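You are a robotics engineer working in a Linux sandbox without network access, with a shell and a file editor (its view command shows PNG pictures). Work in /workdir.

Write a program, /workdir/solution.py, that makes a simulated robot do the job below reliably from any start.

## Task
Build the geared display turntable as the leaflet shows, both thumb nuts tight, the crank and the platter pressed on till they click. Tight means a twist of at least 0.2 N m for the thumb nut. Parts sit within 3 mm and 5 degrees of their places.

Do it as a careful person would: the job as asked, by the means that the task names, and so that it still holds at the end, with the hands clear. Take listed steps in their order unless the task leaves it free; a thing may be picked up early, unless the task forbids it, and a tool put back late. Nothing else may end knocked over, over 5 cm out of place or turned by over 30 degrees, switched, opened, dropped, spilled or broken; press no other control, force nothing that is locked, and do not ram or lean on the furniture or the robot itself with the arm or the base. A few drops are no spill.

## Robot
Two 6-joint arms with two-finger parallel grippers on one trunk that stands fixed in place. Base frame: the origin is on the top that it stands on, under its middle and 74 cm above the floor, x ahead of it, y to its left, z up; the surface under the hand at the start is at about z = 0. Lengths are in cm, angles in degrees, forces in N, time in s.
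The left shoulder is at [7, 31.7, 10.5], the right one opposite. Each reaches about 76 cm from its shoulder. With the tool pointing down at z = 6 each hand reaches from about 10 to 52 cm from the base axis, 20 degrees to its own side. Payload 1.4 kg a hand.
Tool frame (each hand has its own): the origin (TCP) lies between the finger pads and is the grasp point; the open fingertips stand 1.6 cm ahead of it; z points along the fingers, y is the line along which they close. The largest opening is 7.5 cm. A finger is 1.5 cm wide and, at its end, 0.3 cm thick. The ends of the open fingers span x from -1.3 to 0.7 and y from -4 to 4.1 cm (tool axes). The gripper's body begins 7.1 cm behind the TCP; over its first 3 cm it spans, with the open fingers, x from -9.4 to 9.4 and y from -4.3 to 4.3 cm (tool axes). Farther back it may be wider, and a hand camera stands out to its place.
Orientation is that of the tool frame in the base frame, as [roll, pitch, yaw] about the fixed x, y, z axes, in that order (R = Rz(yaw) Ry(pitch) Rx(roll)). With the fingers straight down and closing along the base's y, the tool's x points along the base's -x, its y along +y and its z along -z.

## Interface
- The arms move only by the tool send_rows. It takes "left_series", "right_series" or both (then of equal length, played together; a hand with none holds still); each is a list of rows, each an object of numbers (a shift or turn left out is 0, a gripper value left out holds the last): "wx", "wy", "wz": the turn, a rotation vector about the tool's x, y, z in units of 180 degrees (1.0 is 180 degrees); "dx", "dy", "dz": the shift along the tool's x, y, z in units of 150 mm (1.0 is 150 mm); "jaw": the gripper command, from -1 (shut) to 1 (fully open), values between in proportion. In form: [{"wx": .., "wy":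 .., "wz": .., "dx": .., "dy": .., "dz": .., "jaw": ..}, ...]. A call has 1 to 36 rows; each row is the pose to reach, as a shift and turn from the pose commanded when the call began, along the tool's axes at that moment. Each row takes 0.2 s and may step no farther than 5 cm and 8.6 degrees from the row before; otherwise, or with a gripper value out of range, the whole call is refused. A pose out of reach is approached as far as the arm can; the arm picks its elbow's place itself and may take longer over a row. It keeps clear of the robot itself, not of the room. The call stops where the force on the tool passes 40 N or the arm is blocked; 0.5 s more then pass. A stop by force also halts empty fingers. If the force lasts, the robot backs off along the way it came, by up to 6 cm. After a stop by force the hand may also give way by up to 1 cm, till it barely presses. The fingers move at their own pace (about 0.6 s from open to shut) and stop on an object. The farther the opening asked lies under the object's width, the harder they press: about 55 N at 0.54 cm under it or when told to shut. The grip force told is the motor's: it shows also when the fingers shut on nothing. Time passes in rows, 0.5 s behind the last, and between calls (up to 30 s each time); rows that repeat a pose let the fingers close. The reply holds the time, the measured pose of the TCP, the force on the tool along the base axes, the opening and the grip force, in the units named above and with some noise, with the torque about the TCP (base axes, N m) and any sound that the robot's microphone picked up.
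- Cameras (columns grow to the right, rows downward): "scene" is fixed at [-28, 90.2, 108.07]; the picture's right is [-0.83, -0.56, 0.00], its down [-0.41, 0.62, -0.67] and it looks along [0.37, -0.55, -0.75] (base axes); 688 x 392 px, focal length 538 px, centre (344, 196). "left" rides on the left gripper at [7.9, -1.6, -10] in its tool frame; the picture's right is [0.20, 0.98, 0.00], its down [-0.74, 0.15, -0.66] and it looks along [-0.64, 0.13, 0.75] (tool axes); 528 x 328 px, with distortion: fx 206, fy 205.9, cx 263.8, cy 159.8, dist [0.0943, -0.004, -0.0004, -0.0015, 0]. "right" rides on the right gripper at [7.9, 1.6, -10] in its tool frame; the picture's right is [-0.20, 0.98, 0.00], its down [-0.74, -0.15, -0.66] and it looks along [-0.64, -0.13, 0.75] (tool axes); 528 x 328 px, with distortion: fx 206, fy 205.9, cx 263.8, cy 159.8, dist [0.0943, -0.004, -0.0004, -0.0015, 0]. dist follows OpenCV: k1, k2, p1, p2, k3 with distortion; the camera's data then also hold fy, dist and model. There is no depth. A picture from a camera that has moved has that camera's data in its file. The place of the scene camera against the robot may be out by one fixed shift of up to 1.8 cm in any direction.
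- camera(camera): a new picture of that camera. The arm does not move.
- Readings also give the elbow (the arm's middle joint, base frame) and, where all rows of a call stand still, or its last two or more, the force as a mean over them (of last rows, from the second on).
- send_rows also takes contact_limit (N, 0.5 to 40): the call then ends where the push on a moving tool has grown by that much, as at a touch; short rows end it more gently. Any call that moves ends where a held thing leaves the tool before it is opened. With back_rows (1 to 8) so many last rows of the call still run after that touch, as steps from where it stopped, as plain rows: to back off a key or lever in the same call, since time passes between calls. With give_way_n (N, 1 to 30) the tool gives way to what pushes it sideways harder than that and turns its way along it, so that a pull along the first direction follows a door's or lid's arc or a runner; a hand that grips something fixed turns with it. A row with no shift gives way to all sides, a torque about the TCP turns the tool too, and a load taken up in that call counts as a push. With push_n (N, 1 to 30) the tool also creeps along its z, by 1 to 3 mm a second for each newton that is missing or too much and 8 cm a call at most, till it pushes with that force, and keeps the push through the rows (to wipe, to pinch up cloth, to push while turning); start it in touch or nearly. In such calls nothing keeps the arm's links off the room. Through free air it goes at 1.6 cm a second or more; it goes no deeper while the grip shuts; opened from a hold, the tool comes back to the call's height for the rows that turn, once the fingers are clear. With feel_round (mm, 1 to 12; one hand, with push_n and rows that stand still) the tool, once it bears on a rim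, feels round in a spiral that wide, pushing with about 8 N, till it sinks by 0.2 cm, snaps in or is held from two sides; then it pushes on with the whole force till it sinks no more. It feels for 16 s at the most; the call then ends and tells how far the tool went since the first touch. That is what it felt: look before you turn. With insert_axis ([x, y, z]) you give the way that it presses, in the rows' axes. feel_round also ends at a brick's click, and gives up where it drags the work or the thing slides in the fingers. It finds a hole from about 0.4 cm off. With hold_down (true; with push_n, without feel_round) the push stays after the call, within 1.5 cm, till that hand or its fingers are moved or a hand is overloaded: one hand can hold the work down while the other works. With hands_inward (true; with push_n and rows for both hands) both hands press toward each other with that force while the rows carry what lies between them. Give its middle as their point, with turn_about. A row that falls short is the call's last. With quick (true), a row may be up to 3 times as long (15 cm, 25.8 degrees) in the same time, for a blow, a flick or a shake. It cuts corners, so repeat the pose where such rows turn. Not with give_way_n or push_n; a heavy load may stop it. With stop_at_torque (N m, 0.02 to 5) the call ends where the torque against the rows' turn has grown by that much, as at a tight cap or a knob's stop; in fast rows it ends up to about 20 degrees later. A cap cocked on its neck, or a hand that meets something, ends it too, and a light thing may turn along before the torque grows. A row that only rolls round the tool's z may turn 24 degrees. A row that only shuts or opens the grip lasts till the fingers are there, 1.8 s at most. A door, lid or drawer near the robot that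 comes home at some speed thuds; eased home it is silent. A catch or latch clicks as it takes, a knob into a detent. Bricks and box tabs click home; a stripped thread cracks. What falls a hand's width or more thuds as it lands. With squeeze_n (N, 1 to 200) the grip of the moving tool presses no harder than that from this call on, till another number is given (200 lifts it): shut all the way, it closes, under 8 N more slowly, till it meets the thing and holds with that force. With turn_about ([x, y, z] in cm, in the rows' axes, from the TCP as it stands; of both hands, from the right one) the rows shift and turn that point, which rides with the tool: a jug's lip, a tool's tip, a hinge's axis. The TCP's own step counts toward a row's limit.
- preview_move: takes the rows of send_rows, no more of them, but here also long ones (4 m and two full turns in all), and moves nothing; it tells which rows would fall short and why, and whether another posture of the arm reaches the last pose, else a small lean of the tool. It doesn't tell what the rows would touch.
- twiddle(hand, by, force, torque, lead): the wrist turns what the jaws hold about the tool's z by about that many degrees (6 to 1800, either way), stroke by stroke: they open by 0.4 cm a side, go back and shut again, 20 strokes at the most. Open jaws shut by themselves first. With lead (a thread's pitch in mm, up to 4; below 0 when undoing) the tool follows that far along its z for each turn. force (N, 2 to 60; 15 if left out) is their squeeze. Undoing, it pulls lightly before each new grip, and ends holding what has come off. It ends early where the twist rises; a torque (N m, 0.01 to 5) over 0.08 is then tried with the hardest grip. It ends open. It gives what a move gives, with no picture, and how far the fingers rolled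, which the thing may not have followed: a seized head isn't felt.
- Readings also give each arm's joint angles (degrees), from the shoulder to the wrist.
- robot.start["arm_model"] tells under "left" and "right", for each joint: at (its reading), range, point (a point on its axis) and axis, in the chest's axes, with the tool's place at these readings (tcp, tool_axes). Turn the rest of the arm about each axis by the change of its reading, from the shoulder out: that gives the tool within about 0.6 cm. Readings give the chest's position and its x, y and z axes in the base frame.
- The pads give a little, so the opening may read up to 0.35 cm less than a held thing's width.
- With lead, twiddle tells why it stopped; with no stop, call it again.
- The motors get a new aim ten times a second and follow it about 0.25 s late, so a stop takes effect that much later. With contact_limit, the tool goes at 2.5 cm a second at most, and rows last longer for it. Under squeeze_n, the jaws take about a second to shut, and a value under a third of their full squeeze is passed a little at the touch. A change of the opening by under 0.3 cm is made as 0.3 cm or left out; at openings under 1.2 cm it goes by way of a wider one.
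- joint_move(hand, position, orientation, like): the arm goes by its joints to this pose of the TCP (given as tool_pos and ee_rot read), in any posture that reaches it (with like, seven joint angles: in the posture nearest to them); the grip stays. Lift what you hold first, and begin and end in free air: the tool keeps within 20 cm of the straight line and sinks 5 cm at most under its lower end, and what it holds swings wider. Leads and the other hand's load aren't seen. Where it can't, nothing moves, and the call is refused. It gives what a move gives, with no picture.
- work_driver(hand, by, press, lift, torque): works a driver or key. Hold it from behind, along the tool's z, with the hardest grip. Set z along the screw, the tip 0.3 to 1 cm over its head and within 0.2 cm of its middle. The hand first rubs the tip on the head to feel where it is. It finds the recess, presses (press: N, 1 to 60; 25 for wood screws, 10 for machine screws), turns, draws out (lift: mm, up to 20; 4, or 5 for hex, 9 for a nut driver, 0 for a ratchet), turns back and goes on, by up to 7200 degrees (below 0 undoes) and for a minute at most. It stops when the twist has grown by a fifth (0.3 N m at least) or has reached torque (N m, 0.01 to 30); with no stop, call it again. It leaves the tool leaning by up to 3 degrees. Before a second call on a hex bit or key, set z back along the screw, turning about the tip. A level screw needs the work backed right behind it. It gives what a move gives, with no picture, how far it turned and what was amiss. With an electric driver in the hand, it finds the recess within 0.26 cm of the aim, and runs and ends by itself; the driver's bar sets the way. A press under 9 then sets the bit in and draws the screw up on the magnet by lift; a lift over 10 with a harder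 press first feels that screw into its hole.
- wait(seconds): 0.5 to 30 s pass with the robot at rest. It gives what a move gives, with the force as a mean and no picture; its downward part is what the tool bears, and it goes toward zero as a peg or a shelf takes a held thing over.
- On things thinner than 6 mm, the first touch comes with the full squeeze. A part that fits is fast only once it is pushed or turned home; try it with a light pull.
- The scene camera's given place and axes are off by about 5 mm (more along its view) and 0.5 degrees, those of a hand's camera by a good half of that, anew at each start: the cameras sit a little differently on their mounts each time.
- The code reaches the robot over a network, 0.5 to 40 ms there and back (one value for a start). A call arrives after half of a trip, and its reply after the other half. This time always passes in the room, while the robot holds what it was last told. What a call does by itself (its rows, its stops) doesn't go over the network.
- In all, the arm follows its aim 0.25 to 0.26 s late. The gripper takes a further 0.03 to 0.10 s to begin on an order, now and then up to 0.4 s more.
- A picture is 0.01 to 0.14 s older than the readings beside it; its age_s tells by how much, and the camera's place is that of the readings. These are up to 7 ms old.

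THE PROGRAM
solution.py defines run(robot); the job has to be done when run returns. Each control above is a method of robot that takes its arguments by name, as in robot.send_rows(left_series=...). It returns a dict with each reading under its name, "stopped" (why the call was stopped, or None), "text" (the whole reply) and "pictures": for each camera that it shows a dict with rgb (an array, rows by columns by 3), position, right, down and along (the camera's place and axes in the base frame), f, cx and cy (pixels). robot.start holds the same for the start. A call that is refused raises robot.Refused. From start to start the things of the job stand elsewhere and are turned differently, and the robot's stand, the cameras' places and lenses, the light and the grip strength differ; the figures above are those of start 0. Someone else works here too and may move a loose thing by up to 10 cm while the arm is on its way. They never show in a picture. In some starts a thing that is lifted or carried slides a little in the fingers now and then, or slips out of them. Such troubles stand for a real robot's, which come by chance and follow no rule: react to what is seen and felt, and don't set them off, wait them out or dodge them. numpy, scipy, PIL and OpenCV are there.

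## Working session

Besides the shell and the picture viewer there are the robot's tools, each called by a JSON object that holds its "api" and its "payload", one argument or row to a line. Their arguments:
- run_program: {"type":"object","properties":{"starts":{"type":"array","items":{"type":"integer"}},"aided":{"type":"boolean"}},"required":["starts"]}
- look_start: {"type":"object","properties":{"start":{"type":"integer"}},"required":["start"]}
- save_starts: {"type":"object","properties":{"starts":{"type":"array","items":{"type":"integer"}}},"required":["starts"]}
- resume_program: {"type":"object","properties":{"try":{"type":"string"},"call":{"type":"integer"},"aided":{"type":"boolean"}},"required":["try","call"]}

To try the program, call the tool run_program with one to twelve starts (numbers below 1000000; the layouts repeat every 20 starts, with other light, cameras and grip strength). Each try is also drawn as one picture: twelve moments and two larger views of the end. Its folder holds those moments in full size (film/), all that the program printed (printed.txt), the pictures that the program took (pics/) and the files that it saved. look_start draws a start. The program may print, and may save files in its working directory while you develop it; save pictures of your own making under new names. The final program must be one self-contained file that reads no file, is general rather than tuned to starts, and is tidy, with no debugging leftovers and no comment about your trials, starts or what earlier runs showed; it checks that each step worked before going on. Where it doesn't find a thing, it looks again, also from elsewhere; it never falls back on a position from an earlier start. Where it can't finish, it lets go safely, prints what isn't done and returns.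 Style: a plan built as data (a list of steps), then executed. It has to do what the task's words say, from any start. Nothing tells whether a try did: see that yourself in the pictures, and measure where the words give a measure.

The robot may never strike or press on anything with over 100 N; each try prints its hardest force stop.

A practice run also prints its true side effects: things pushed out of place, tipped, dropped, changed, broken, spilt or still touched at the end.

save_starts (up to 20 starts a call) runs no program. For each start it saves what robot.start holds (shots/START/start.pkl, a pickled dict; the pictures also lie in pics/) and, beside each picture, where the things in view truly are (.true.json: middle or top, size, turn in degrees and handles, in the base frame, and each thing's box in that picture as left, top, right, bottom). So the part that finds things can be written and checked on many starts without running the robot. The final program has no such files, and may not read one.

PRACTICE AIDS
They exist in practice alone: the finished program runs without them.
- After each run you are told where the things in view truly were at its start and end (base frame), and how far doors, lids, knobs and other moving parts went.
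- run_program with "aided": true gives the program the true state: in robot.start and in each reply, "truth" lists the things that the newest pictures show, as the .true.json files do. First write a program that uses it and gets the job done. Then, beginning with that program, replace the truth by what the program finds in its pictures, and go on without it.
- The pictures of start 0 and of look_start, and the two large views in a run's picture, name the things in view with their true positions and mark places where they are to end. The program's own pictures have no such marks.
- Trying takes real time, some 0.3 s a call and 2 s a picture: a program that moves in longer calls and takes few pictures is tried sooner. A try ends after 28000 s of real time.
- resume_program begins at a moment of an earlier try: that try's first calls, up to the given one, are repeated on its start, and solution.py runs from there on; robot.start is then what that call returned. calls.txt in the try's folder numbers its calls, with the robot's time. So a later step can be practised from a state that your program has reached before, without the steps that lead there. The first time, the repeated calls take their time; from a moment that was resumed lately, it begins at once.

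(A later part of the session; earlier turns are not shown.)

```bash
cd /workdir; cat src/e_kit.py src/f_belief.py dev.py ed.py
```

```text
# ---------------------------------------------------------------- the kit, as the leaflet draws it

RED_X, YELLOW_X, BLUE_X, STUD_X = -4.5, -0.5, 3.5, 8.8      # along the base
PLATE_TOP, FOOT_TOP, BUSH_TOP, STUD_TOP = 1.0, 1.7, 2.3, 5.6
TRAY_FLOOR = 0.5
AXLE_TOP, BRIDGE_SEAT = 5.3, 4.2
RACK_PLACES = [(x, -6.2, 0.8) for x in (-1, 3, 7)]
BRIDGE_REST = (0, -7.2, 1.4)


def base_solids():
    solids = [block((-10.8, 10.8), (-4.8, 4.8), (0.3, PLATE_TOP), 'flank', top='plate', trust=(1, 0.4))]
    for x, colour in ((RED_X, 'red'), (YELLOW_X, 'yellow'), (BLUE_X, 'blue')):
        solids += [Cylinder(1.12, PLATE_TOP, PLATE_TOP + 0.01, colour, (x, 0), trust=(1, 0, 0)),
                   Cylinder(0.68, PLATE_TOP, BUSH_TOP - 0.02, 'brass', (x, 0), trust=(1, 1, 0.5)),
                   bore(0.32, BUSH_TOP - 0.02, (x, 0), 0.3)]
    corners = np.arange(6) * np.pi / 3
    for x in (-STUD_X, STUD_X):
        solids += [prism(np.c_[x + 0.97 * np.cos(corners), 0.97 * np.sin(corners)], PLATE_TOP, FOOT_TOP,
                         'steel', 'bright', trust=(0.5, 0), step=0.25),
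                   Cylinder(0.29, FOOT_TOP, STUD_TOP - 0.02, 'steel', (x, 0), trust=(0.7, 0.7, 0))]
    return solids


def tray_solids(x, y):
    walls = [((-x, x), (-y, 0.3 - y)), ((-x, x), (y - 0.3, y)), ((-x, 0.3 - x), (-y, y)), ((x - 0.3, x), (-y, y))]
    return [block((-x, x), (-y, y), (0, TRAY_FLOOR), 'tray', trust=(0, 1), step=0.7)] + \
        [block(*wall, (0, 0.9), 'tray', trust=(1, 0), step=0.7) for wall in walls]


def pinion(z0, z1, colour):
    return Wheel(14, 1.55, 1.15, (0.21, 0.40), z0, z1, 'dark ' + colour, colour)


def wheel(z0, z1, colour):
    return Wheel(26, 2.75, 2.35, (0.23, 0.38), z0, z1, 'dark ' + colour, colour, phase=0.5)


def shaft(z0, z1, colour):
    return [Cylinder(0.58, z0, z1, 'dark ' + colour, top=colour, trust=(1, 1, 0.3)), bore(0.29, z1)]


def hub(radius, z1, paint):
    return Cylinder(radius, 0, z1, paint, trust=(0.3, 0.3, 0.3))


Spot = namedtuple('Spot', 'colour height radius')


class Kind:
    """A sort of part, with its origin under its middle.

    grip is its width between the fingers and the height of their tips; spot is the disc of colour that gives it away.
    """

    def __init__(self, name, side, solids, grip, spot=None):
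        self.name, self.side, self.spot = name, side, spot
        self.width, self.grasp = grip[0], UP * grip[1]
        self.body = Body(name, solids)
        self.plain = Body(name, [s.toothless(0.5) if isinstance(s, Wheel) else s for s in solids])
        self.wheels = [s for s in solids if isinstance(s, Wheel)]
        self.height = max(s.corners()[:, 2].max() for s in solids)


AXLE = Kind('axle', 'left', [Cylinder(0.295, 0.03, 4.28, 'steel', top='bright')], (0.6, 2.6))
DOUBLE_GEAR = Kind('double gear', 'left', [
    wheel(0, 0.8, 'yellow'), pinion(0.8, 1.7, 'yellow'), Cylinder(0.55, 1.7, 1.8, 'yellow', trust=(0, 0, 0)),
    bore(0.29, 1.8)], (3.05, 0.9), Spot('yellow', 0.6, 2.6))
SMALL_GEAR = Kind('small gear', 'left', [pinion(0, 0.77, 'red'), *shaft(0.77, 3.76, 'red')], (1.2, 2.0), Spot('red', 0.6, 1.4))
TALL_GEAR = Kind('tall gear', 'left', [hub(0.6, 0.95, 'dark blue'), wheel(0.95, 1.7, 'blue'), *shaft(1.7, 4.98, 'blue')],
                 (1.2, 3.0), Spot('blue', 1.4, 2.6))
SPACER = Kind('spacer', 'left', [Cylinder(0.78, 0, 2.48, 'black', top='soot'), bore(0.32, 2.48)],
              (1.6, 1.2), Spot('black', 1.25, 0.9))
BRIDGE = Kind('bridge', 'right', [
    block((-10, 10), (-1.32, 1.32), (0, 0.5), 'sheet', top='bright', trust=(1, 0.4)),
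    *(bore(0.33, 0.5, (x, 0)) for x in (-STUD_X, YELLOW_X, STUD_X)), *(bore(0.63, 0.5, (x, 0)) for x in (RED_X, BLUE_X))],
    (2.6, -0.15))
BRIDGE_GRASPS = [((-2.4, 0, -0.3), 0), ((-4.5, 0, -0.3), 1), ((0, 0, -0.1), 2), ((2.4, 0, -0.1), 5)]    # each with its drawback
NUT = Kind('thumb nut', 'right', [hub(0.7, 0.55, 'brass'), Cylinder(1.27, 0.55, 1.4, 'brass', top='dark brass'),
                                  bore(0.28, 1.4, trust=0.3)],
           (2.55, 0.45), Spot('yellow', 1.0, 1.3))
CRANK = Kind('crank', 'right', [hub(0.93, 0.38, 'dark red'), Cylinder(1.78, 0.38, 1.2, 'red'),
                                Cylinder(0.4, 1.5, 2.75, 'black', (-1.2, 0))], (3.6, 0.3), Spot('red', 0.9, 1.8))
PLATTER = Kind('platter', 'right', [
    hub(0.9, 1.0, 'dark white'), Cylinder(4.02, 1.0, 1.4, 'dark white', top='white'),
    Cylinder(0.69, 1.4, 3.6, 'dark white', top='white', trust=(0.6, 0.6, 0))], (1.4, 1.8), Spot('white', 1.3, 4.0))
CRANK.plain = Body('crank', CRANK.body.solids[:2])

BASE = [Body('base', base_solids())]
GEAR_TRAY = [Body('gear tray', tray_solids(11.07, 9.57), by_tint=True),
             Body('rack', [block((-2.42, 8.42), (-7, -5.4), (TRAY_FLOOR, 1.9), 'rack', top='bright', trust=(1, 0.5))])]
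PLATTER_TRAY = [Body('platter tray', tray_solids(12.07, 10.57), by_tint=True),
                Body('posts', [Cylinder(0.55, TRAY_FLOOR, 1.3, 'tray', at, trust=(0, 0, 0)) for at in ((-7, 5.5), (5.5, 4))]
                     + [block((x - 0.5, x + 0.5), (-9.1, -5.3), (TRAY_FLOOR, 1.4), 'tray', trust=(0, 0)) for x in (-6.5, 6.5)])]


# ---------------------------------------------------------------- the robot's own shape

TIPS = np.array([0.0, 0.0, 1.6])
FINGER_SECTIONS = [(1.6, 0.66, -0.41, 0.0, 0.27), (0.4, 0.70, -1.53, 0.0, 0.465), (-1.13, 0.71, -2.88, 0.08, 0.73),
                   (-3.0, 0.73, -4.57, 0.19, 1.485), (-4.6, 0.74, -5.61, 0.2, 2.14)]   # z, two x, inner and outer y


def finger(side):
    rings = [[(near, side * inner, z), (near, side * outer, z), (far, side * outer, z), (far, side * inner, z)]
             for z, near, far, inner, outer in FINGER_SECTIONS]
    lengthwise, tip = [(i, i + 4, 1) for i in range(4)], [(i, (i + 1) % 4, 1) for i in range(4)]
    solids = [Hull(a + b, 'finger', edges=lengthwise + (tip if k == 0 else []), step=0.15)
              for k, (a, b) in enumerate(zip(rings, rings[1:]))]
    return Body('finger %d' % side, solids + [block((-6.5, 0.9), sorted((0, side * 2.9)), (-7, -4.6), 'finger', trust=(0, 0))])


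def finger_points():
    z, near, far, _, outer = np.array(FINGER_SECTIONS[::-1] + [(1.6, 0.66, -0.41, 0.0, 0.27)]).T
    points = []
    for level in (1.6, 1.1, 0.5, -0.2, -1.1, -2, -3, -4.6):
        a, b, y = (np.interp(level, z, v) for v in (near, far, outer))
        points += [(x, y, level) for x in np.linspace(a, b, int((a - b) / 0.8) + 2)] + [(a, 0, level), (b, 0, level)]
    return np.array(points)


FINGERS = {side: finger(side) for side in (-1, 1)}
FINGER_POINTS = finger_points()
PALM = Body('palm', [block((-9.4, 0.9), (-6.5, 6.5), (-11, -6.3), 'finger', trust=(0, 0)),
                     block((-8, -1), (-3.5, 3.5), (-24, -11), 'finger', trust=(0, 0))])
HAND_BALLS = np.array([(x, y, -8.6, 2.0) for x in (-7.4, -4.2, -1) for y in (-3.6, 0, 3.6)]
                      + [(x, y, -11, 2.6) for x in (3, 7.3) for y in (-1.4, 1.4)]
                      + [(-4.5, 0, -13, 3.8), (6.5, 0, -13.5, 3.2)])      # x, y, z and radius in the tool's frame
MAST = Body('mast', [Cylinder(5.5, 0, 7, 'unknown', trust=(0, 0, 0)), Cylinder(3, 7, 150, 'unknown', trust=(0, 0, 0))])


def hand_bodies(T, width):
    return [FINGERS[side].at(T @ pose((0, side * width / 2, 0))) for side in (-1, 1)] + [PALM.at(T)]


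# ---------------------------------------------------------------- where things truly are

class Belief:
    """Kalman filter over what the arms' readings miss and where the base and trays stand."""

    def __init__(self):
        self.x, self.P = np.zeros(0), np.zeros((0, 0))

    def add(self, mean, deviation):
        mean, deviation = np.broadcast_arrays(mean, deviation)
        self.x, self.P = np.r_[self.x, mean], block_diag(self.P, np.diag(deviation ** 2.0))
        return slice(len(self.x) - len(mean), len(self.x))

    def reset(self, where, mean, covariance):
        self.x[where], self.P[where], self.P[:, where] = mean, 0, 0
        self.P[where, where] = covariance

    def loosen(self, where, deviation):
        self.P[where, where] += np.diag(np.square(deviation))

    def fade(self, where, keep, deviation):
        self.x[where] *= keep
        self.P[where] *= keep[:, None]
        self.P[:, where] *= keep
        self.loosen(where, deviation * np.sqrt(1 - keep ** 2))

    def update(self, observe, noise):
        """observe() gives the miss of a measurement and its slope at the present state."""
        prior = self.x.copy()
        for _ in range(3):
            miss, H = observe()
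            gain = self.P @ H.T @ np.linalg.inv(H @ self.P @ H.T + noise)
            self.x[:] = prior + gain @ (miss + H @ (self.x - prior))
        rest = np.eye(len(prior)) - gain @ H
        self.P = rest @ self.P @ rest.T + gain @ noise @ gain.T


class Fixture:
    """The base or a tray: it stands level on the table."""

    def __init__(self, belief, bodies):
        self.belief, self.shapes, self.name = belief, bodies, bodies[0].name
        self.size = bodies[0].solids[0].corners().max(0)[:2]
        self.state, self.known = belief.add(0.0, np.ones(3)), False

    @property
    def T(self):
        x, y, yaw = self.belief.x[self.state]
        return pose((x, y, 0), yawed(yaw))

    def bodies(self):
        return [shape.at(self.T) for shape in self.shapes]

    def covers(self, point, margin=0.0):
        own = (np.asarray(point)[..., :2] - self.T[:2, 3]) @ self.T[:2, :2]
        return (abs(own) - self.size).max(-1) < margin

    def may_have_moved(self, shift, degrees):
        self.belief.loosen(self.state, (shift, shift, degrees))


class Part:
    """A loose part; it rides on a fixture or in a hand. amends is what the latest pictures add to the hand's pose."""

    amends = np.eye(4)

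    def __init__(self, name, kind):
        self.name, self.kind, self.carrier, self.local = name, kind, None, np.eye(4)
        self.fitted, self.grip = False, None
        self.grasped, self.share = np.eye(4), 0.0       # how it last surely lay in the fingers, and how well that fitted

    @property
    def T(self):
        return self.amends @ self.carrier.T @ self.local

    def put(self, T, carrier=None):
        self.carrier = carrier or self.carrier
        self.local, self.amends = inverse(self.carrier.T) @ T, np.eye(4)

    def body(self, T=None):
        return self.kind.body.at(self.T if T is None else T, self.name)


class Hand(Arm):
    """An arm in true coordinates: its readings are corrected by the belief."""

    PLAY = 0.12         # degrees that a joint lies off for no known reason
    LOAD = (-4, 0, -14)

    def __init__(self, link, side, belief):
        self.belief, self.flank, self.way_back = belief, np.zeros(6), []
        super().__init__(link, side)
        self.lens = View(link.reading['pictures'][side])
        self.told_mount = inverse(self.chain.tool(self.q)) @ self.lens.told
        self.offsets = belief.add(0.0, np.array([1.6, 1.5, 1.5, 2.2, 2.2, 2.5]))
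        self.sag = belief.add(np.array([0, 0.4, 0.6, 0.2, 0.2, 0]), np.array([0.01, 0.4, 0.6, 0.4, 0.3, 0.01]))
        self.backlash = belief.add(np.array([0.14, 0, 0, 0.05, 0.05, 0.08]), np.array([0.06, 0.04, 0.04, 0.1, 0.1, 0.1]))
        self.play = belief.add(0.0, np.full(6, self.PLAY))
        self.mounting = belief.add(0.0, np.r_[[0.3] * 3, [0.3 * DEG] * 3])
        self.pictured, self.gains = self.q.copy(), np.ones(3)

    def read(self):
        before = self.q
        super().read()
        self.flank = np.clip(self.flank + (self.q - before) / 0.15, -1, 1)

    def holds(self, kind):
        return -0.6 < self.width - kind.width < 0.3

    def lever(self, q):
        return -self.chain.jacobian(q, self.LOAD)[1][2] / DEG / 30

    def true_joints(self, q):
        x = self.belief.x
        return q + x[self.offsets] + x[self.sag] * self.lever(q) - x[self.backlash] * self.flank + x[self.play]

    def tool(self, q):
        return self.chain.tool(self.true_joints(q))

    def room(self, q):
        """Degrees left to the nearest joint limit, as read or in truth."""
        return min(self.chain.room(q), self.chain.room(self.true_joints(q)))

    @property
    def T(self):
        return self.tool(self.q)

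    @property
    def mount(self):
        return nudged(self.told_mount, self.belief.x[self.mounting])

    def joints_for(self, T, near=None):
        """The readings at which the tool is truly at T, or None."""
        if near is None:
            out = bearing(T[:3, 3] - 4.5 * T[:3, 0] - 18 * T[:3, 2] - self.shoulder)
            sign = np.sign(self.chain.axes[0, 2])
            near = np.array([sign * out, 25, 74, 75, 90, sign * wrapped(out - bearing(T[:3, 1]) + 90)])
        true = self.chain.solve(T, near)
        if true is None:
            return None
        q = 2 * true - self.true_joints(true)
        return q + true - self.true_joints(q)

    def camera(self, fixture):
        """The camera's pose, and its twist against a fixture per unit of each state."""
        T, J = self.chain.jacobian(self.true_joints(self.q), self.mount[:3, 3])
        camera, H = T @ self.mount, np.zeros((6, len(self.belief.x)))
        H[:, self.offsets] = H[:, self.play] = J
        H[:, self.sag], H[:, self.backlash] = J * self.lever(self.q), -J * self.flank
        H[:, self.mounting] = np.kron(np.eye(2), T[:3, :3])
        H[:, fixture.state] = -np.c_[np.eye(6)[:, :2], np.r_[np.cross(UP, camera[:3, 3] - fixture.T[:3, 3]), UP] * DEG]
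        return camera, H

    def picture(self):
        view = View(self.link.call('camera', camera=self.side)['pictures'][self.side])
        moved = abs(self.q - self.pictured)
        self.belief.fade(self.play, 0.98 * np.exp(-moved / 3 - moved.max() / 15), self.PLAY)
        self.pictured = self.q.copy()
        view.T, view.hand, view.width = self.T @ self.mount, self, self.width
        view.balance(self.gains)
        return view

    def shell(self, *postures):
        """The whole arm in these postures: as it truly is, and as the robot's own guard takes it to be."""
        return [np.vstack([np.vstack([b.fingers[::5] + (0, 0, 0, 0.4), *b[1:]])
                           for b in (self.balls(q, FULL_OPENING, told) for q in postures)]) for told in (False, True)]

    def keeps_off(self, q, shell):
        """The room, beyond what is needed, between this arm and the other's shell."""
        return min(apart(own, other) - need for own, other, need in zip(self.shell(q), shell, (1.5, 4.8)))

    def balls(self, q, width, told=False):
        """Balls (x, y, z, radius) that cover the fingers, the hand, the wrist and the arm."""
        T, joints, _ = self.chain.links(q if told else self.true_joints(q))
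        fingers = np.vstack([(FINGER_POINTS + (0, width / 2, 0)) * (1, side, 1) for side in (-1, 1)])
        foot = np.r_[joints[0, :2], 4]

        def along(a, b, radius):
            return np.c_[np.linspace(a, b, int(norm(b - a) / 4) + 2), np.full(int(norm(b - a) / 4) + 2, radius)]

        return Balls(np.c_[apply(T, fingers), np.zeros(len(fingers))], np.c_[apply(T, HAND_BALLS[:, :3]), HAND_BALLS[:, 3]],
                     np.vstack([along(joints[3], joints[4], 4), along(joints[4], joints[5], 4), along(joints[2], joints[3], 4.5)]),
                     np.vstack([along(foot, joints[1], 4.5), along(joints[1], joints[2], 3.3)]))


Balls = namedtuple('Balls', 'fingers hand forearm upper_arm')


def apart(a, b):
    return (norm(a[:, None, :3] - b[:, :3]) - a[:, 3:] - b[:, 3]).min()
import pickle, os, time
class Recorder:
    """Wraps the robot: keeps every reply, and lets the program note things."""
    def __init__(s,robot): s.__dict__.update(r=robot,start=robot.start,Refused=robot.Refused,n=0,truth=[],f=open('calls.pkl','wb')); pickle.dump(robot.start,s.f); note(s,robot.start)
    def __getattr__(s,name):
        fn=getattr(s.r,name)
        def call(**kw):
            r=fn(**kw); s.n+=1; pickle.dump((name,kw,r),s.f); s.f.flush(); note(s,r); return r
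        return call
def read(run):
    f=open(f'/workdir/runs/{run}/calls.pkl','rb'); out=[]
    while True:
        try: out.append(pickle.load(f))
        except (EOFError,pickle.UnpicklingError): return out[0],out[1:]
class Done(BaseException): pass
class Replay:
    class Refused(Exception): pass
    def __init__(s,run,n=0): s.start,s.calls=read(run); s.n=n; s.truth=[]; note(s,s.start)
    def __getattr__(s,name):
        def call(**kw):
            if s.n>=len(s.calls): raise Done()
            nm,k,r=s.calls[s.n]
            if nm!=name: raise Done(f'call {s.n}: {nm} recorded, {name} asked')
            s.n+=1; note(s,r); return r
        return call
import numpy as np
np.set_printoptions(precision=2, suppress=True, linewidth=200)
NAMES={'base':'turntable base','crank':'hand crank'}
def truths(W):
    R=W.link.robot; return R.truth
def terr(W,name,T,mid):
    import core
    c=core.apply(T,mid); L=[t for t in W.link.robot.truth if t['name']==NAMES.get(name,name)]
    if not L: return None
    t=min(L,key=lambda t:np.linalg.norm(c-t['centre']))
    return np.r_[c-t['centre'],core.wrapped(core.bearing(T[:3,0])-t['yaw']),core.lean(T),t['tilt']]
def note(R,r):
    new=r.get('truth') or []
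    R.truth=[t for t in getattr(R,'truth',[]) if not any(n['name']==t['name'] and (np.linalg.norm(np.subtract(n['centre'],t['centre']))<1.2 or t['name'] not in('axle','spacer','thumb nut')) for n in new)]+new
def _names():
    import core
    named={id(v):('core',k) for k,v in vars(core).items() if isinstance(v,(core.Kind,core.Body)) or k in('BASE','GEAR_TRAY','PLATTER_TRAY')}
    return named
def save(W,path):
    named=_names(); robot=W.link.robot
    class P(pickle.Pickler):
        def persistent_id(s,o): return ('robot',) if o is robot else named.get(id(o))
    with open(path,'wb') as f: P(f).dump((W,robot.n,robot.truth))
def restore(path,robot):
    import core
    core.Fit.__new__.__defaults__=(None,)
    class U(pickle.Unpickler):
        def persistent_load(s,k): return robot if k[0]=='robot' else getattr(core,k[1])
    W,n,truth=U(open(path,'rb')).load(); robot.truth=truth; robot.base_n=n; return W
def berr(W,part,T=None):
    """error of a part against the base, by the truth"""
    import core
    R=W.link.robot; b=[t for t in R.truth if t['name']=='turntable base'][0]; B=core.pose((*b['centre'][:2],0),core.yawed(b['yaw']))
    return terr(W,part.kind.name,B@core.inverse(W.base.T)@(part.T if T is None else T),(0,0,part.kind.height/2))
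def f(x): return np.round(x,2).tolist()
class Log:
    """the long log goes to log.txt, the short one is printed"""
    def __init__(s,quiet=False): s.f=open(os.devnull if quiet else 'log.txt','w')
    def __call__(s,*a): print(*a,file=s.f); s.f.flush()
def trace(R,log):
    """logs what the program believes beside the truth"""
    import core
    def wrap(cls,name,after,before=None):
        fn=getattr(cls,name); fn=getattr(fn,'orig',fn)
        def w(s,*a,**k):
            n=R.n
            try: r=fn(s,*a,**k)
            except core.Trouble as t: log(' ',name,n,R.n,'TROUBLE',t); raise
            after(s,n,r,*a,**k); return r
        w.orig=fn; setattr(cls,name,w)
    def err(s,part):
        try: e=berr(s,part); return f(e[:3]@s.base.T[:3,:3]),'tilt',e[5]
        except Exception: return (None,)
    def held(s,n,r,hand,part,views,sure):
        U=core.inverse(s.base.T)@part.T
        log('   held',R.n,len(views),f'{part.share:.2f}',f(U[:3,3]),f(core.lean(U)),'err',*err(s,part),f(part.local[:3,3]),'*' if part.grasped is part.local else '')
    wrap(core.Handling,'refit_held',held)
    def standing(s,n,r,hand,part,*a):
        try: e=f(terr(s,part.kind.name,part.T,(0,0,part.kind.height/2))[:3])
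        except Exception: e=None
        log('   stands',R.n,r,f(part.T[:3,3]),f(core.lean(part.T)),'err',e)
    wrap(core.Handling,'refit_standing',standing)
    wrap(core.Handling,'plan_grip',lambda s,n,r,*a,**k:log('  grip',f(r[0]),r[1] and (r[1].hand.side,f(r[1].point),r[1].pitch,f(r[1].taking),f(r[1].placing))))
    wrap(core.Handling,'pick',lambda s,n,r,part,grip:log('  pick',n,R.n,grip.hand.width))
    wrap(core.Handling,'post',lambda s,n,r,w,*a:log('  post',R.n,bool(w.way_back),f(w.T[:3,3])))
    wrap(core.Handling,'plan_strokes',lambda s,n,r,*a:log('  strokes',r[0].side,r[1],f(r[2][[0,-1]])))
    for name in ('enter','lower','start_thread','press','let_go','screw'):
        wrap(core.Job,name,lambda s,n,r,step,part,*a,name=name:log(' ',name,n,R.n,f((core.inverse(s.base.T)@part.T)[:3,3]),f(core.lean(part.T)),'err',*err(s,part)))
    wrap(core.Job,'tighten',lambda s,n,r,*a:log('  tighten',n,R.n,r))
def main(R,FROM=None,steps=13):
    import core,traceback
    t0=time.time(); log=Log(isinstance(R,Replay)); trace(R,log); first=0
    try:
        if FROM: W=restore(f'/workdir/runs/{FROM[0]}/state{FROM[1]}.pkl',R); first=FROM[1]
        else: W=core.Job(R,core.PLAN); W.survey(); log('surveyed',R.n,[p.name for p in W.parts if p.carrier is None])
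        for k in range(first,steps):
            save(W,f'state{k}.pkl'); log('STEP',k,core.PLAN[k].name,R.n,round(time.time()-t0),round(time.process_time()))
            W.carry_out(core.PLAN[k])
        for h in W.hands.values(): W.park(h)
        print('DONE',R.n,round(time.time()-t0),round(time.process_time()))
    except Exception as e:
        log(traceback.format_exc()); print('FAILED at',R.n,repr(e))
def at(run,k):
    """the job as it stood at step k of a run, on a replay of that run"""
    R=Replay(run); W=restore(f'/workdir/runs/{run}/state{k}.pkl',R); R.n=R.base_n; return W,R
def sub(fn,*pairs):
    fn='/workdir/src/'+fn; s=open(fn).read()
    for a,b in pairs:
        assert s.count(a)==1,(fn,a,s.count(a))
        s=s.replace(a,b)
    open(fn,'w').write(s)
def between(fn,a,b,new):
    """replaces from the start of a up to the start of b (b None: the end)"""
    fn='/workdir/src/'+fn; s=open(fn).read(); assert s.count(a)==1,(a,s.count(a)); i=s.index(a); j=len(s) if b is None else s.index(b,i+1)
    open(fn,'w').write(s[:i]+new+s[j:])
```

```bash
cd /workdir; cat src/a_geom.py src/b_solids.py
```

```text
import copy
import itertools
import re
from collections import namedtuple

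import cv2
import numpy as np
from scipy.linalg import block_diag
from scipy.spatial import ConvexHull
from scipy.spatial.transform import Rotation

# ---------------------------------------------------------------- poses (4 x 4 matrices, cm)

UP = np.array([0.0, 0.0, 1.0])
DEG = np.pi / 180


def pose(position=(0, 0, 0), rotation=None):
    T = np.eye(4)
    T[:3, 3] = position
    if rotation is not None:
        T[:3, :3] = rotation
    return T


def turn(vector):
    return cv2.Rodrigues(np.asarray(vector, float))[0]


def turn_vector(R):
    return Rotation.from_matrix(R).as_rotvec()


def yawed(degrees):
    return turn(UP * degrees * DEG)


def inverse(T):
    return pose(-T[:3, :3].T @ T[:3, 3], T[:3, :3].T)


def apply(T, points):
    return np.asarray(points, float) @ T[:3, :3].T + T[:3, 3]


def nudged(T, twist):
    """T shifted by twist[:3] and turned about its own origin by twist[3:], in the outer axes."""
    return pose(T[:3, 3] + twist[:3], turn(twist[3:]) @ T[:3, :3])


def gap(A, B):
    """The twist that nudges B onto A."""
    return np.r_[A[:3, 3] - B[:3, 3], turn_vector(A[:3, :3] @ B[:3, :3].T)]


def shifted(T, shift):
    return pose(T[:3, 3] + shift, T[:3, :3])


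def spun(T, centre, degrees):
    """T turned about the vertical through centre."""
    return pose(centre, yawed(degrees)) @ pose(-centre) @ T


def norm(v):
    return np.linalg.norm(v, axis=-1)


def unit(v):
    v = np.asarray(v, float)
    return v / (norm(v)[..., None] + 1e-12)


def bearing(v):
    return np.arctan2(v[1], v[0]) / DEG


def wrapped(angle, period=360.0):
    return (angle + period / 2) % period - period / 2


def lean(T):
    """Degrees between T's z and the vertical."""
    return np.arccos(np.clip(T[2, 2], -1, 1)) / DEG


def true_rotation(M):
    u, _, vt = np.linalg.svd(M)
    return u @ vt


# ---------------------------------------------------------------- solids

PAINTS = {  # usual colour, and by how much the light may change it
    'wood': (215, 185, 135, 0), 'plate': (70, 72, 75, 0), 'flank': (95, 85, 65, 0), 'tray': (160, 167, 175, 0),
    'red': (200, 42, 42, 0), 'dark red': (140, 28, 28, 0), 'blue': (40, 95, 205, 0), 'dark blue': (25, 62, 145, 0),
    'yellow': (228, 178, 32, 0), 'dark yellow': (150, 112, 12, 0), 'brass': (150, 108, 30, 0),
    'black': (40, 40, 40, 0), 'soot': (62, 62, 62, 30), 'white': (240, 238, 228, 0), 'dark white': (200, 198, 190, 0),
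    'hole': (12, 10, 8, 0), 'finger': (66, 64, 60, 0), 'rack': (130, 134, 140, 90),
    'steel': (125, 120, 112, 105), 'sheet': (150, 150, 150, 170), 'bright': (215, 215, 218, 150), 'unknown': (128, 128, 128, 500),
    'dark brass': (80, 60, 16, 100),
}
PAINT = {name: k for k, name in enumerate(PAINTS)}
COLOUR, DOUBT = np.hsplit(np.array(list(PAINTS.values()), float), [3])


def tint(rgb):
    """Colour with the brightness taken out."""
    return 700 * (rgb + 10) / (rgb.sum(-1, keepdims=True) + 30)


class Cylinder:
    """Upright cylinder; trust weighs its top rim, flanks and bottom rim as edges to look for."""

    def __init__(self, radius, z0, z1, paint, at=(0, 0), top=None, trust=(1, 1, 1), count=None):
        self.radius, self.z0, self.z1, self.at = radius, z0, z1, np.array(at, float)
        self.paint, self.top, self.trust = PAINT[paint], PAINT[top or paint], trust
        self.count = count or (int(np.clip(radius * 32, 16, 72)), int((z1 - z0) / 0.17))

    def outline(self, eye):
        around, along = self.count
        a = np.arange(around) * 2 * np.pi / around
        ring = self.at + self.radius * np.c_[np.cos(a), np.sin(a)]
        tangent = np.c_[-np.sin(a), np.cos(a), np.zeros(around)]
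        to_eye = eye[:2] - self.at
        half = np.arccos(min(1.0, self.radius / max(norm(to_eye), 1e-6)))
        heights = self.z0 + (self.z1 - self.z0) * (np.arange(along) + 0.5) / max(along, 1)
        pieces = [(np.c_[ring, np.full(around, self.z1)], tangent, self.trust[0]),
                  (np.c_[ring, np.full(around, self.z0)], tangent, self.trust[2])]
        for side in (-1, 1):
            b = bearing(to_eye) * DEG + side * half
            foot = self.at + self.radius * np.array([np.cos(b), np.sin(b)])
            pieces.append((np.c_[np.tile(foot, (along, 1)), heights], np.tile(UP, (along, 1)), self.trust[1]))
        return [piece for piece in pieces if piece[2] and len(piece[0])]

    def hit(self, eye, rays):
        o = eye[:2] - self.at
        a = rays[:, 0] ** 2 + rays[:, 1] ** 2 + 1e-12
        b = rays[:, :2] @ o
        root = b * b - a * (o @ o - self.radius ** 2)
        half = np.sqrt(np.maximum(root, 0))
        dz = np.where(abs(rays[:, 2]) < 1e-9, 1e-9, rays[:, 2])
        t0, t1 = (self.z0 - eye[2]) / dz, (self.z1 - eye[2]) / dz
        wall, cap = (-b - half) / a, np.minimum(t0, t1)
        enter = np.maximum(wall, cap)
        inside = (root > 0) & (enter > 0) & (enter <= np.minimum((-b + half) / a, np.maximum(t0, t1)))
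        return np.where(inside, enter, np.inf), np.where(cap > wall, self.top, self.paint)

    def distance(self, points):
        out = np.stack([norm(points[:, :2] - self.at) - self.radius,
                        np.maximum(points[:, 2] - self.z1, self.z0 - points[:, 2])], -1)
        return norm(np.maximum(out, 0)) + np.minimum(out.max(-1), 0)

    def corners(self):
        a = np.arange(12) * np.pi / 6
        ring = self.at + self.radius * np.c_[np.cos(a), np.sin(a)]
        return np.vstack([np.c_[ring, np.full(12, z)] for z in (self.z0, self.z1)])


class Wheel(Cylinder):
    """Toothed wheel; widths are a tooth's at its tip and root, phase is the first tooth's place in pitches."""

    def __init__(self, teeth, radius, root, widths, z0, z1, paint, top, phase=0.0, trust=(1, 0.5)):
        super().__init__(radius, z0, z1, paint, top=top)
        self.pitch, self.radii = 2 * np.pi / teeth, (radius, root)
        self.halves = (widths[0] / 2 / radius, widths[1] / 2 / root)
        self.first = phase * self.pitch
        middles = self.first + np.arange(teeth) * self.pitch
        self.pieces = []
        for z, weight in zip((z1, z0), trust):
            for side in (-1, 1):
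                tip, foot = (np.c_[r * np.cos(middles + side * a), r * np.sin(middles + side * a), np.full(teeth, z)]
                             for r, a in zip(self.radii, self.halves))
                self.pieces += [(tip + (foot - tip) * share, unit(foot - tip), weight) for share in (0.25, 0.55)]

    def toothless(self, trust):
        disc = Cylinder(np.mean(self.radii), self.z0, self.z1, 'unknown', trust=(trust,) * 3)
        disc.paint, disc.top = self.paint, self.top
        return disc

    def outline(self, eye):
        return self.pieces

    def hit(self, eye, rays):
        enter, _ = super().hit(eye, rays)
        depth, paint = np.full(len(rays), np.inf), np.full(len(rays), self.paint)
        near = np.flatnonzero(np.isfinite(enter))
        t = enter[near, None] + np.linspace(1e-4, 1.3, 16)
        p = eye + rays[near, None] * t[..., None]
        angle = abs(wrapped(np.arctan2(p[..., 1], p[..., 0]) - self.first, self.pitch))
        inside = (norm(p[..., :2]) < np.interp(angle, self.halves, self.radii)) & (p[..., 2] >= self.z0)
        first, rows = inside.argmax(1), np.arange(len(near))
        depth[near] = np.where(inside.any(1), t[rows, first], np.inf)
        paint[near[p[rows, first, 2] > self.z1 - 1e-3]] = self.top
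        return depth, paint


class Hull:
    """Convex solid; edges lists (from, to, trust) of the corners to look for."""

    def __init__(self, points, paint, top=None, edges=(), step=0.4):
        self.points, self.making = np.array(points, float), (paint, top, edges, step)
        self.planes = np.unique(ConvexHull(self.points).equations.round(6), axis=0)
        self.paints = np.where(self.planes[:, 2] > 0.99, PAINT[top or paint], PAINT[paint])
        self.pieces = []
        for i, j, trust in edges:
            a, b = self.points[i], self.points[j]
            n = max(1, int(norm(b - a) / step + 0.37))
            if trust:
                self.pieces.append((a + np.outer((np.arange(n) + 0.5) / n, b - a),
                                    np.tile(unit(b - a), (n, 1)), trust))

    def outline(self, eye):
        return self.pieces

    def hit(self, eye, rays):
        slope = rays @ self.planes[:, :3].T
        slope[abs(slope) < 1e-9] = 1e-9
        t = -(self.planes[:, :3] @ eye + self.planes[:, 3]) / slope
        entering = np.where(slope < 0, t, -np.inf)
        enter, leave = entering.max(1), np.where(slope > 0, t, np.inf).min(1)
        return np.where((enter > 0) & (enter <= leave), enter, np.inf), self.paints[entering.argmax(1)]

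    def moved(self, shift):
        return Hull(self.points + shift, *self.making)

    def distance(self, points):
        return (points @ self.planes[:, :3].T + self.planes[:, 3]).max(1)

    def corners(self):
        return self.points


def prism(polygon, z0, z1, paint, top=None, trust=(1, 1), step=0.4):
    n = len(polygon)
    points = [(x, y, z) for z in (z1, z0) for x, y in polygon]
    edges = [(k * n + i, k * n + (i + 1) % n, trust[k]) for k in (0, 1) for i in range(n)]
    return Hull(points, paint, top, edges, step)


def block(x, y, z, paint, **more):
    return prism([(x[0], y[0]), (x[1], y[0]), (x[1], y[1]), (x[0], y[1])], z[0], z[1], paint, **more)


def bore(radius, z, at=(0, 0), trust=1):
    return Cylinder(radius, z, z + 0.004, 'hole', at, trust=(trust, 0, 0))


class Body:
    """Solids that move together; by_tint if its edges are to be sought by hue alone."""

    def __init__(self, name, solids, T=None, by_tint=False):
        self.name, self.solids, self.by_tint = name, solids, by_tint
        self.T = np.eye(4) if T is None else T
        corners = np.vstack([s.corners() for s in solids])
        self.middle = (corners.min(0) + corners.max(0)) / 2
        self.reach = norm(corners - self.middle).max() * 1.05

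    def at(self, T, name=None):
        other = copy.copy(self)
        other.T, other.name = T, name or self.name
        return other

    def distance(self, points):
        own = apply(inverse(self.T), points)
        return np.min([s.distance(own) for s in self.solids], 0)

    def outline(self, eye):
        """Edge points and tangents (own frame) seen from eye (outer frame), with their trust."""
        eye = apply(inverse(self.T), eye)
        pieces = [piece for s in self.solids for piece in s.outline(eye)] + [(np.zeros((0, 3)),) * 2 + (0,)]
        return (np.vstack([p[0] for p in pieces]), np.vstack([p[1] for p in pieces]),
                np.concatenate([np.full(len(p[0]), float(p[2])) for p in pieces]))


def cast(bodies, eye, rays):
    """Distance, paint and body number of what each unit ray from eye meets first."""
    depth = np.full(len(rays), np.inf)
    paint = np.where(rays[:, 2] < -0.2, PAINT['wood'], PAINT['unknown'])
    owner = np.full(len(rays), -1)
    for k, body in enumerate(bodies):
        to_middle = apply(body.T, body.middle) - eye
        near = np.flatnonzero(to_middle @ to_middle - (rays @ to_middle) ** 2 < body.reach ** 2)
        if not len(near):
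            continue
        own_eye, own_rays = apply(inverse(body.T), eye), rays[near] @ body.T[:3, :3]
        for solid in body.solids:
            t, p = solid.hit(own_eye, own_rays)
            first = t < depth[near]
            depth[near[first]], paint[near[first]], owner[near[first]] = t[first], p[first], k
    return depth, paint, owner
```

```bash
cd /workdir; cat src/c_view.py; cat t20.py t21.py t29.py
```

```text
# ---------------------------------------------------------------- pictures and fitting

class View:
    """A picture with its lens and the camera's pose T (x right, y down, z along)."""

    def __init__(self, picture):
        self.raw = np.asarray(picture['rgb'], np.float32)
        self.balance(np.ones(3))
        self.size = np.array(self.rgb.shape[1::-1])
        self.f = np.array([picture['f'], picture.get('fy', picture['f'])], float)
        self.c = np.array([picture['cx'], picture['cy']], float)
        self.dist = np.array(picture.get('dist', np.zeros(5)), float)
        axes = np.array([picture[k] for k in ('right', 'down', 'along')], float).T
        self.told = pose(picture['position'], true_rotation(axes))
        self.T = self.told
        self.riding, self.passing = [], []

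    @property
    def hands(self):
        """What hides the table: the bodies that ride with the camera, and the other hand."""
        return [body.at(self.T @ body.T) for body in self.riding] + self.passing

    def balance(self, gains):
        """Takes the colour cast out; what is burnt out stays white."""
        burnt = np.clip((self.raw.min(-1, keepdims=True) - 225) / 25, 0, 1)
        self.rgb = (self.raw * (gains + (1 - gains) * burnt)).astype(np.float32)
        self.images, self.slopes = (self.rgb, tint(self.rgb)), {}

    def shows(self, points, around=()):
        """Which points are in the picture and hidden neither by a hand nor by these bodies."""
        seen = self.sees(points)
        way = points[seen] - self.eye
        seen[seen] = cast(self.hands + list(around), self.eye, unit(way))[0] > norm(way) - 0.15
        return seen

    @property
    def eye(self):
        return self.T[:3, 3]

    def project(self, points):
        p = (np.asarray(points, float) - self.eye) @ self.T[:3, :3]
        z = np.maximum(p[..., 2], 1e-3)
        x, y = np.clip(p[..., 0] / z, -2.5, 2.5), np.clip(p[..., 1] / z, -2.5, 2.5)
        k1, k2, p1, p2, k3 = self.dist
        r = x * x + y * y
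        s = 1 + r * (k1 + r * (k2 + r * k3))
        return np.stack([x * s + 2 * p1 * x * y + p2 * (r + 2 * x * x),
                         y * s + p1 * (r + 2 * y * y) + 2 * p2 * x * y], -1) * self.f + self.c

    def rays(self, pixels):
        K = np.array([[self.f[0], 0, self.c[0]], [0, self.f[1], self.c[1]], [0, 0, 1]])
        flat = cv2.undistortPoints(np.asarray(pixels, float).reshape(-1, 1, 2), K, self.dist)[:, 0]
        return unit(np.c_[flat, np.ones(len(flat))]) @ self.T[:3, :3].T

    def on_plane(self, pixels, z):
        rays = self.rays(pixels)
        return self.eye + rays * ((z - self.eye[2]) / np.minimum(rays[:, 2], -0.02))[:, None]

    def within(self, pixels, margin=3):
        return ((pixels >= margin) & (pixels <= self.size - 1 - margin)).all(-1)

    def sees(self, points, margin=3):
        return self.within(self.project(points), margin) & ((points - self.eye) @ self.T[:3, 2] > 2)

    def flow(self, points, pivot):
        """How the pixels of these points move with a twist about pivot: n x 2 x 6."""
        here = self.project(points)
        by_shift = np.stack([(self.project(points + d) - here) / 0.01 for d in np.eye(3) * 0.01], -1)
        return np.concatenate([by_shift, np.cross((points - pivot)[:, None], by_shift)], -1)

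    def slope(self, blur, by_tint):
        """Colour gradients of the blurred picture, scaled so that a step reads its height."""
        if (blur, by_tint) not in self.slopes:
            soft = cv2.GaussianBlur(self.images[by_tint], (0, 0), blur)
            gain = 2.5 * np.hypot(blur, 1.0) / 8
            self.slopes[blur, by_tint] = [cv2.Sobel(soft, cv2.CV_32F, *d, scale=gain) for d in ((1, 0), (0, 1))]
        return self.slopes[blur, by_tint]


def sample(image, pixels, how=cv2.INTER_LINEAR):
    flat = np.asarray(pixels, np.float32).reshape(-1, 2)
    rows = -(-len(flat) // 1024)
    grid = np.zeros((rows * 1024, 2), np.float32)
    grid[:len(flat)] = flat
    out = cv2.remap(image, grid.reshape(rows, 1024, 2), None, how, borderMode=cv2.BORDER_REPLICATE)
    return out.reshape(rows * 1024, -1)[:len(flat)].reshape(pixels.shape[:-1] + image.shape[2:])


def edge_strength(step, expected):
    """0 to 1: how well colour steps pass for edges with the expected change (zeros if any will do)."""
    size = norm(step)
    agree = np.einsum('...k,...k', step, expected) / (size + 1e-6)
    gate = np.where(expected.any(-1), np.clip((agree - 0.15) / 0.55, 0, 1), 0.8)
    return gate * size ** 2 / (size ** 2 + 22.0 ** 2)


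class Edges:
    """The edges of a body that a view should show, given the other bodies around it."""

    def __init__(self, view, body, around, slack=2.0):
        self.view, self.body = view, body
        points, tangents, trust = body.outline(view.eye)
        world = apply(body.T, points)
        keep = view.sees(world, 4)
        self.points, self.tangents, self.trust, self.index = points, tangents, trust, np.arange(len(points))
        self.expected = np.zeros((len(points), 3))
        self.keep(keep)
        if len(self):
            self.label(around, slack)

    def __len__(self):
        return len(self.points)

    def keep(self, which):
        for name in ('points', 'tangents', 'trust', 'expected', 'index'):
            setattr(self, name, getattr(self, name)[which])

    def label(self, around, slack):
        view, n = self.view, len(self)
        pixels, normals = self.lines()
        to_point = apply(self.body.T, self.points) - view.eye
        rays = np.vstack([unit(to_point)] + [view.rays(pixels + normals * d) for d in (-1.3, 1.3, -slack, slack)])
        bodies = [self.body] + [b for b in around if b.name != self.body.name]
        depth, paint, owner = (a.reshape(5, n) for a in cast(bodies, view.eye, rays))
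        distance = norm(to_point)
        covered = ((owner[1:] > 0) & (depth[1:] < distance - 0.9)).any(0)
        colour = tint(COLOUR) if self.body.by_tint else COLOUR
        change = colour[paint[2]] - colour[paint[1]]
        self.expected = unit(change) * (norm(change)[:, None] > DOUBT[paint[1]] + DOUBT[paint[2]])
        self.keep((depth[0] > distance - 0.12) & ~covered & (paint[1] != paint[2]))

    def lines(self):
        world = apply(self.body.T, self.points)
        pixels = self.view.project(world)
        along = unit(self.view.project(world + self.tangents @ self.body.T[:3, :3].T * 0.01) - pixels)
        return pixels, along[:, ::-1] * (1, -1)

    def match(self, spread):
        """Pixels, normals, offsets to the likeliest edges nearby, and the strengths of those."""
        pixels, normals = self.lines()
        reach = int(min(2.5 * spread + 1, 14) * 2)
        t = np.arange(-reach - 3, reach + 4) / 2
        line = pixels[:, None] + normals[:, None] * t[:, None]
        along = (normals[:, ::-1] * (1, -1))[:, None]
        image = self.view.images[self.body.by_tint]
        profile = sum(sample(image, line + along * d, cv2.INTER_CUBIC) for d in (-0.8, 0, 0.8)) / 3
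        step = (profile[:, 4:] + profile[:, 3:-1] - profile[:, 1:-3] - profile[:, :-4]) * 0.8
        size, t = norm(step), t[3:-3]
        before, here, after = size[:, :-2], size[:, 1:-1], size[:, 2:]
        strength = edge_strength(step[:, 1:-1], self.expected[:, None]) * ((here >= before) & (here > after))
        offset = t + 0.25 * np.clip((after - before) / np.maximum(2 * here - before - after, 1e-6), -1, 1)
        best = (strength * here ** 0.3 * np.exp(-0.5 * (offset / (1.5 * spread)) ** 2)).argmax(1)
        rows = np.arange(len(self))
        return pixels, normals, offset[rows, best], strength[rows, best] * self.view.within(pixels)

    def support(self):
        """The trusted edge points that lie on an edge of the picture, and all trusted ones."""
        if not len(self):
            return 0.0, 0.0
        _, _, offset, strength = self.match(0.8)
        return float((self.trust * np.minimum(1, 1.6 * strength) * np.exp(-0.5 * (offset / 0.9) ** 2)).sum()), \
            float(self.trust.sum())


Fit = namedtuple('Fit', 'T found share certainty slip')


def carried(lever):
    """Turns a twist about a pivot into the same motion's twist about the point that lever leads to."""
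    carry = np.eye(6)
    carry[:3, 3:] = np.cross(np.eye(3), lever).T
    return carry


def spread_of(shift, degrees, axes=np.eye(3), lever=(0, 0, 0)):
    """Square root of a twist's covariance, from the deviations along and about axes through a pivot.

    lever leads from the pivot to the origin of the pose that the twist nudges.
    """
    deviations = np.r_[np.broadcast_to(shift, 3), np.broadcast_to(degrees, 3) * DEG]
    return carried(lever) @ np.kron(np.eye(2), axes) @ np.diag(deviations)


class Fitter:
    """Moves one pose, a camera's or a body's, until the model's edges lie on the pictures' edges.

    With a body, the views are taken as they are and the body moves; without one, the single view
    moves against the marks. root is the prior's spread, as spread_of gives it. slip is the spread
    of a twist by which the first view may see the body elsewhere than the others do.
    """

    def __init__(self, views, around, root, body=None, marks=(), slip=None):
        self.views, self.around, self.root, self.body = views, around, root, body
        self.marks = [[body] if body else marks] * len(views)
        self.mover, self.sign = (body, 1) if body else (views[0], -1)
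        self.mean = self.mover.T
        self.twin, self.slip = copy.copy(self.mover), np.zeros((6, 6))
        if slip is not None:
            self.marks[0], self.slip = [self.twin], slip

    def place(self, T, slipped=np.zeros(6)):
        self.mover.T, self.twin.T = T, nudged(T, self.slip @ slipped)

    def edges(self, slack=2.0):
        found = [Edges(v, m, self.around + v.hands, slack) for v, marks in zip(self.views, self.marks) for m in marks]
        return [e for e in found if len(e)]

    def flow(self, e):
        return self.sign * e.view.flow(apply(e.body.T, e.points), self.mover.T[:3, 3])

    def whitened(self):
        return np.linalg.solve(self.root, gap(self.mover.T, self.mean))

    def guesses(self, count):
        """The likeliest poses within the prior, by random search on ever sharper pictures."""
        edges = self.edges()
        total = sum(len(e) for e in edges)
        if total < 8:
            return [self.mover.T]
        random = np.random.default_rng(0)
        for e in edges:
            e.keep(random.random(len(e)) < max(170 / total, 12 / len(e)))
        terms = [(e, *e.lines(), (self.flow(e) @ self.root).astype(np.float32)) for e in edges if len(e)]
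        flows = np.vstack([t[3] for t in terms])
        size, axes = np.linalg.eigh(np.einsum('nij,nik->jk', flows, flows) / len(flows))
        size = np.sqrt(np.maximum(size, 1e-9))
        trust = sum(e.trust.sum() for e in edges)

        def score(x, blur):
            total = 0
            for e, pixels, normals, flow in terms:
                at = pixels + (x.astype(np.float32) @ flow.reshape(-1, 6).T).reshape(len(x), -1, 2)
                gx, gy = (sample(g, at) for g in e.view.slope(blur, e.body.by_tint))
                step = gx * normals[:, :1].astype(np.float32) + gy * normals[:, 1:].astype(np.float32)
                total = total + (edge_strength(step * 0.6, e.expected.astype(np.float32))
                                 * e.view.within(at, 0)) @ e.trust
            return total / trust - 0.004 * (x ** 2).sum(1)

        def leaders(x, value, apart, count):
            chosen = []
            for k in np.argsort(-value)[:300]:
                if all(norm(((x[k] - c) @ axes) * size) > apart for c in chosen):
                    chosen.append(x[k])
                    if len(chosen) == count:
                        break
            return np.array(chosen)

        x = random.normal(size=(int(np.clip(60 * np.prod(np.maximum(size / 2.5, 1)), 200, 2500)), 6)) * 1.15
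        x[0] = 0
        blurs = [b for b in (5.0, 3.5, 2.2) if b < size.max() * 0.6] + [1.4, 1.4]
        for blur in blurs:
            best = leaders(x, score(x, blur), blur * 1.2, 10)
            steps = (random.normal(size=(len(best), 40, 6)) * np.minimum(0.55 * blur / size, 0.5)) @ axes.T
            steps[:, 0] = 0
            x = (best[:, None] + steps).reshape(-1, 6)
        return [nudged(self.mover.T, self.root @ x) for x in leaders(x, score(x, 1.4), 2.5, count)]

    def refine(self, spreads):
        normal, slipped = np.eye(12), np.zeros(6)
        for k, spread in enumerate(spreads):
            if k % 3 == 0:
                edges = self.edges(max(2.0, spread))
            if not edges:
                break
            rows, misses, weights = [], [], []
            for e in edges:
                _, normals, offset, strength = e.match(spread)
                rows.append(np.einsum('ni,nij->nj', normals, self.flow(e)) @ np.c_[self.root, self.slip * (e.body is self.twin)])
                misses.append(offset)
                weights.append(strength * e.trust)
            J, miss, weight = np.vstack(rows), np.concatenate(misses), np.concatenate(weights)
            x, step = np.r_[self.whitened(), slipped], np.zeros(12)
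            for _ in range(4):
                w = weight / (1 + ((miss - J @ step) / spread) ** 2) ** 2 / (0.6 + spread) ** 2
                normal = J.T @ (J * w[:, None]) + np.eye(12)
                step = np.linalg.solve(normal, J.T @ (w * miss) - x)
            slipped = slipped + step[6:]
            self.place(nudged(self.mover.T, self.root @ step[:6]), slipped)
        found, total = np.sum([e.support() for e in self.edges()] + [(0, 1e-6)], 0)
        whiten = np.linalg.inv(self.root)
        fit = Fit(self.mover.T, found, found / total, whiten.T @ (normal[:6, :6] - np.eye(6)) @ whiten, self.slip @ slipped)
        return found * (0.5 + fit.share) - 0.5 * (self.whitened() ** 2).sum() - 0.5 * slipped @ slipped, fit

    def run(self, tries=3, enough=2.0):
        """The best fit. Unless a share of enough is reached from where the pose stands, coarse guesses are tried too."""
        def attempt(T):
            self.place(T)
            return self.refine((2.5, 1.8, 1.2, 0.9, 0.7, 0.7))

        fits = [attempt(self.mean)]
        if tries and fits[0][1].share < enough:
            self.place(self.mean)
            fits += [attempt(T) for T in self.guesses(tries)]
        best = max(fits, key=lambda f: f[0])[1]
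        self.place(best.T)
        return best
from tl import *
import dev,json,glob
class R0:
    Refused=Exception
    def __init__(s,k): s.start=pickle.load(open(f'shots/{k}/start.pkl','rb'))
def world(k):
    W=Handling(R0(k)); T={}
    for fn in glob.glob(f'shots/{k}/pics/*.true.json'):
        for t in json.load(open(fn))['things']: T[t['name']]=t
    return W,T
def P(t,z): return pose((*t['centre'][:2],z),yawed(t['yaw']))
if __name__=='__main__':
  for k in range(20):
    W,T=world(k)
    if 'bridge' not in T: print(k,'nobridge'); continue
    A,B=P(T['bridge'],1.4),P(T['turntable base'],4.2); res=[]
    for side,h in W.hands.items():
        for rel in(0,180):
            best=(-99,)
            for along in(-2.4,0,2.4):
                for pitch in(-5,0,10,20,30,40):
                    room=99
                    for U in(A,B):
                        tool=grasp_pose(BRIDGE,U@pose((along+2.4,0,0)),bearing(U[:3,0])+rel,pitch)
                        for V in(tool,raised(tool)):
                            q=h.joints_for(V); room=min(room,-99 if q is None else h.chain.room(q))
                    best=max(best,(min(round(room),8)-abs(pitch)/20-abs(along)/10,round(room),along,pitch))
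            if best[0]>-12: res.append((side[0],rel,*best[1:]))
    print(k,T['bridge']['centre'][:2],T['turntable base']['yaw'],res)
from t20 import *
def setup(k):
    W,T=world(k)
    def setf(f,t): W.belief.x[f.state]=(*t['centre'][:2],t['yaw']); f.known=True
    setf(W.base,T['turntable base']); setf(W.trays['left'],T['gear tray']); setf(W.trays['right'],T['platter tray'])
    L=[]
    for fn in glob.glob(f'shots/{k}/pics/*.true.json'):
        for t in json.load(open(fn))['things']:
            if not any(u['name']==t['name'] and np.linalg.norm(np.subtract(u['centre'],t['centre']))<.5 for u in L): L.append(t)
    for t in L:
        for nm,kind in(('bridge',BRIDGE),('thumb nut',NUT),('hand crank',CRANK),('platter',PLATTER)):
            if t['name']==nm:
                p=Part(nm+str(len(W.parts)),kind); p.put(P(t,1.4 if kind is BRIDGE else t['centre'][2]-kind.height/2),W.trays['right']); W.parts.append(p)
    for kind,x,z in[(AXLE,RED_X,1),(AXLE,YELLOW_X,1),(AXLE,BLUE_X,1),(DOUBLE_GEAR,YELLOW_X,2.25),(SMALL_GEAR,RED_X,2.3),(TALL_GEAR,BLUE_X,2.3),(SPACER,-STUD_X,1.7),(SPACER,STUD_X,1.7)]:
        p=Part(kind.name+str(len(W.parts)),kind); p.carrier=W.base; p.local=pose((x,0,z)); p.fitted=True; W.parts.append(p)
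    return W,T
if __name__=='__main__':
  for k in range(20):
    W,T=setup(k); out=[]
    for p in sorted(W.parts,key=lambda p:[BRIDGE,NUT,CRANK,PLATTER,p.kind].index(p.kind)):
        if p.fitted: continue
        seats={BRIDGE:[(0,4.2)],NUT:[(-8.8,4.7),(8.8,4.7)],CRANK:[(RED_X,5.2)],PLATTER:[(BLUE_X,6.2)]}[p.kind]
        for x,z in seats:
            t=time.time(); w,g=W.plan_grip(p,p.T,W.base.T@pose((x,0,z)),*([(0,)] if p.kind is NUT else []))
            out.append(f"{p.kind.name[:3]} {w:.1f} "+('' if g is None or w<-99 else f"{g.hand.side[0]}{g.pitch}"+(f" a{g.point[0]} sk{wrapped(g.taking-bearing(p.T[:3,0]),180):.0f}" if p.kind is BRIDGE else '')))
        if p.kind is BRIDGE: p.carrier=W.base; p.local=pose((0,0,4.2))
    print(k,' | '.join(out))
from tl import *
import dev,traceback,sys
for run,k in (('026_start40',8),('026_start43',8),('026_start44',0),('026_start48',8)):
    W,R=dev.at(run,k); step=PLAN[k]; part=W.parts[k]
    try: W.fetch(step,part); W.mount(step,part)
    except Trouble as t:
        tb=t.__traceback__; fr=[]
        while tb: fr.append(tb.tb_frame); tb=tb.tb_next
        print(run,[(x.f_code.co_name,x.f_lineno) for x in fr[1:]])
        L=fr[-1].f_locals; hand=L['hand']; print({k:v for k,v in L.items() if k in('q','k','count','start','goal')}); print(L['T'][:3,3],bearing(L['T'][:3,1]),'now',hand.q)
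        print('direct',hand.joints_for(L['T']),'above',W.above(hand,L['T']))
print(hand.chain.range.T)
```

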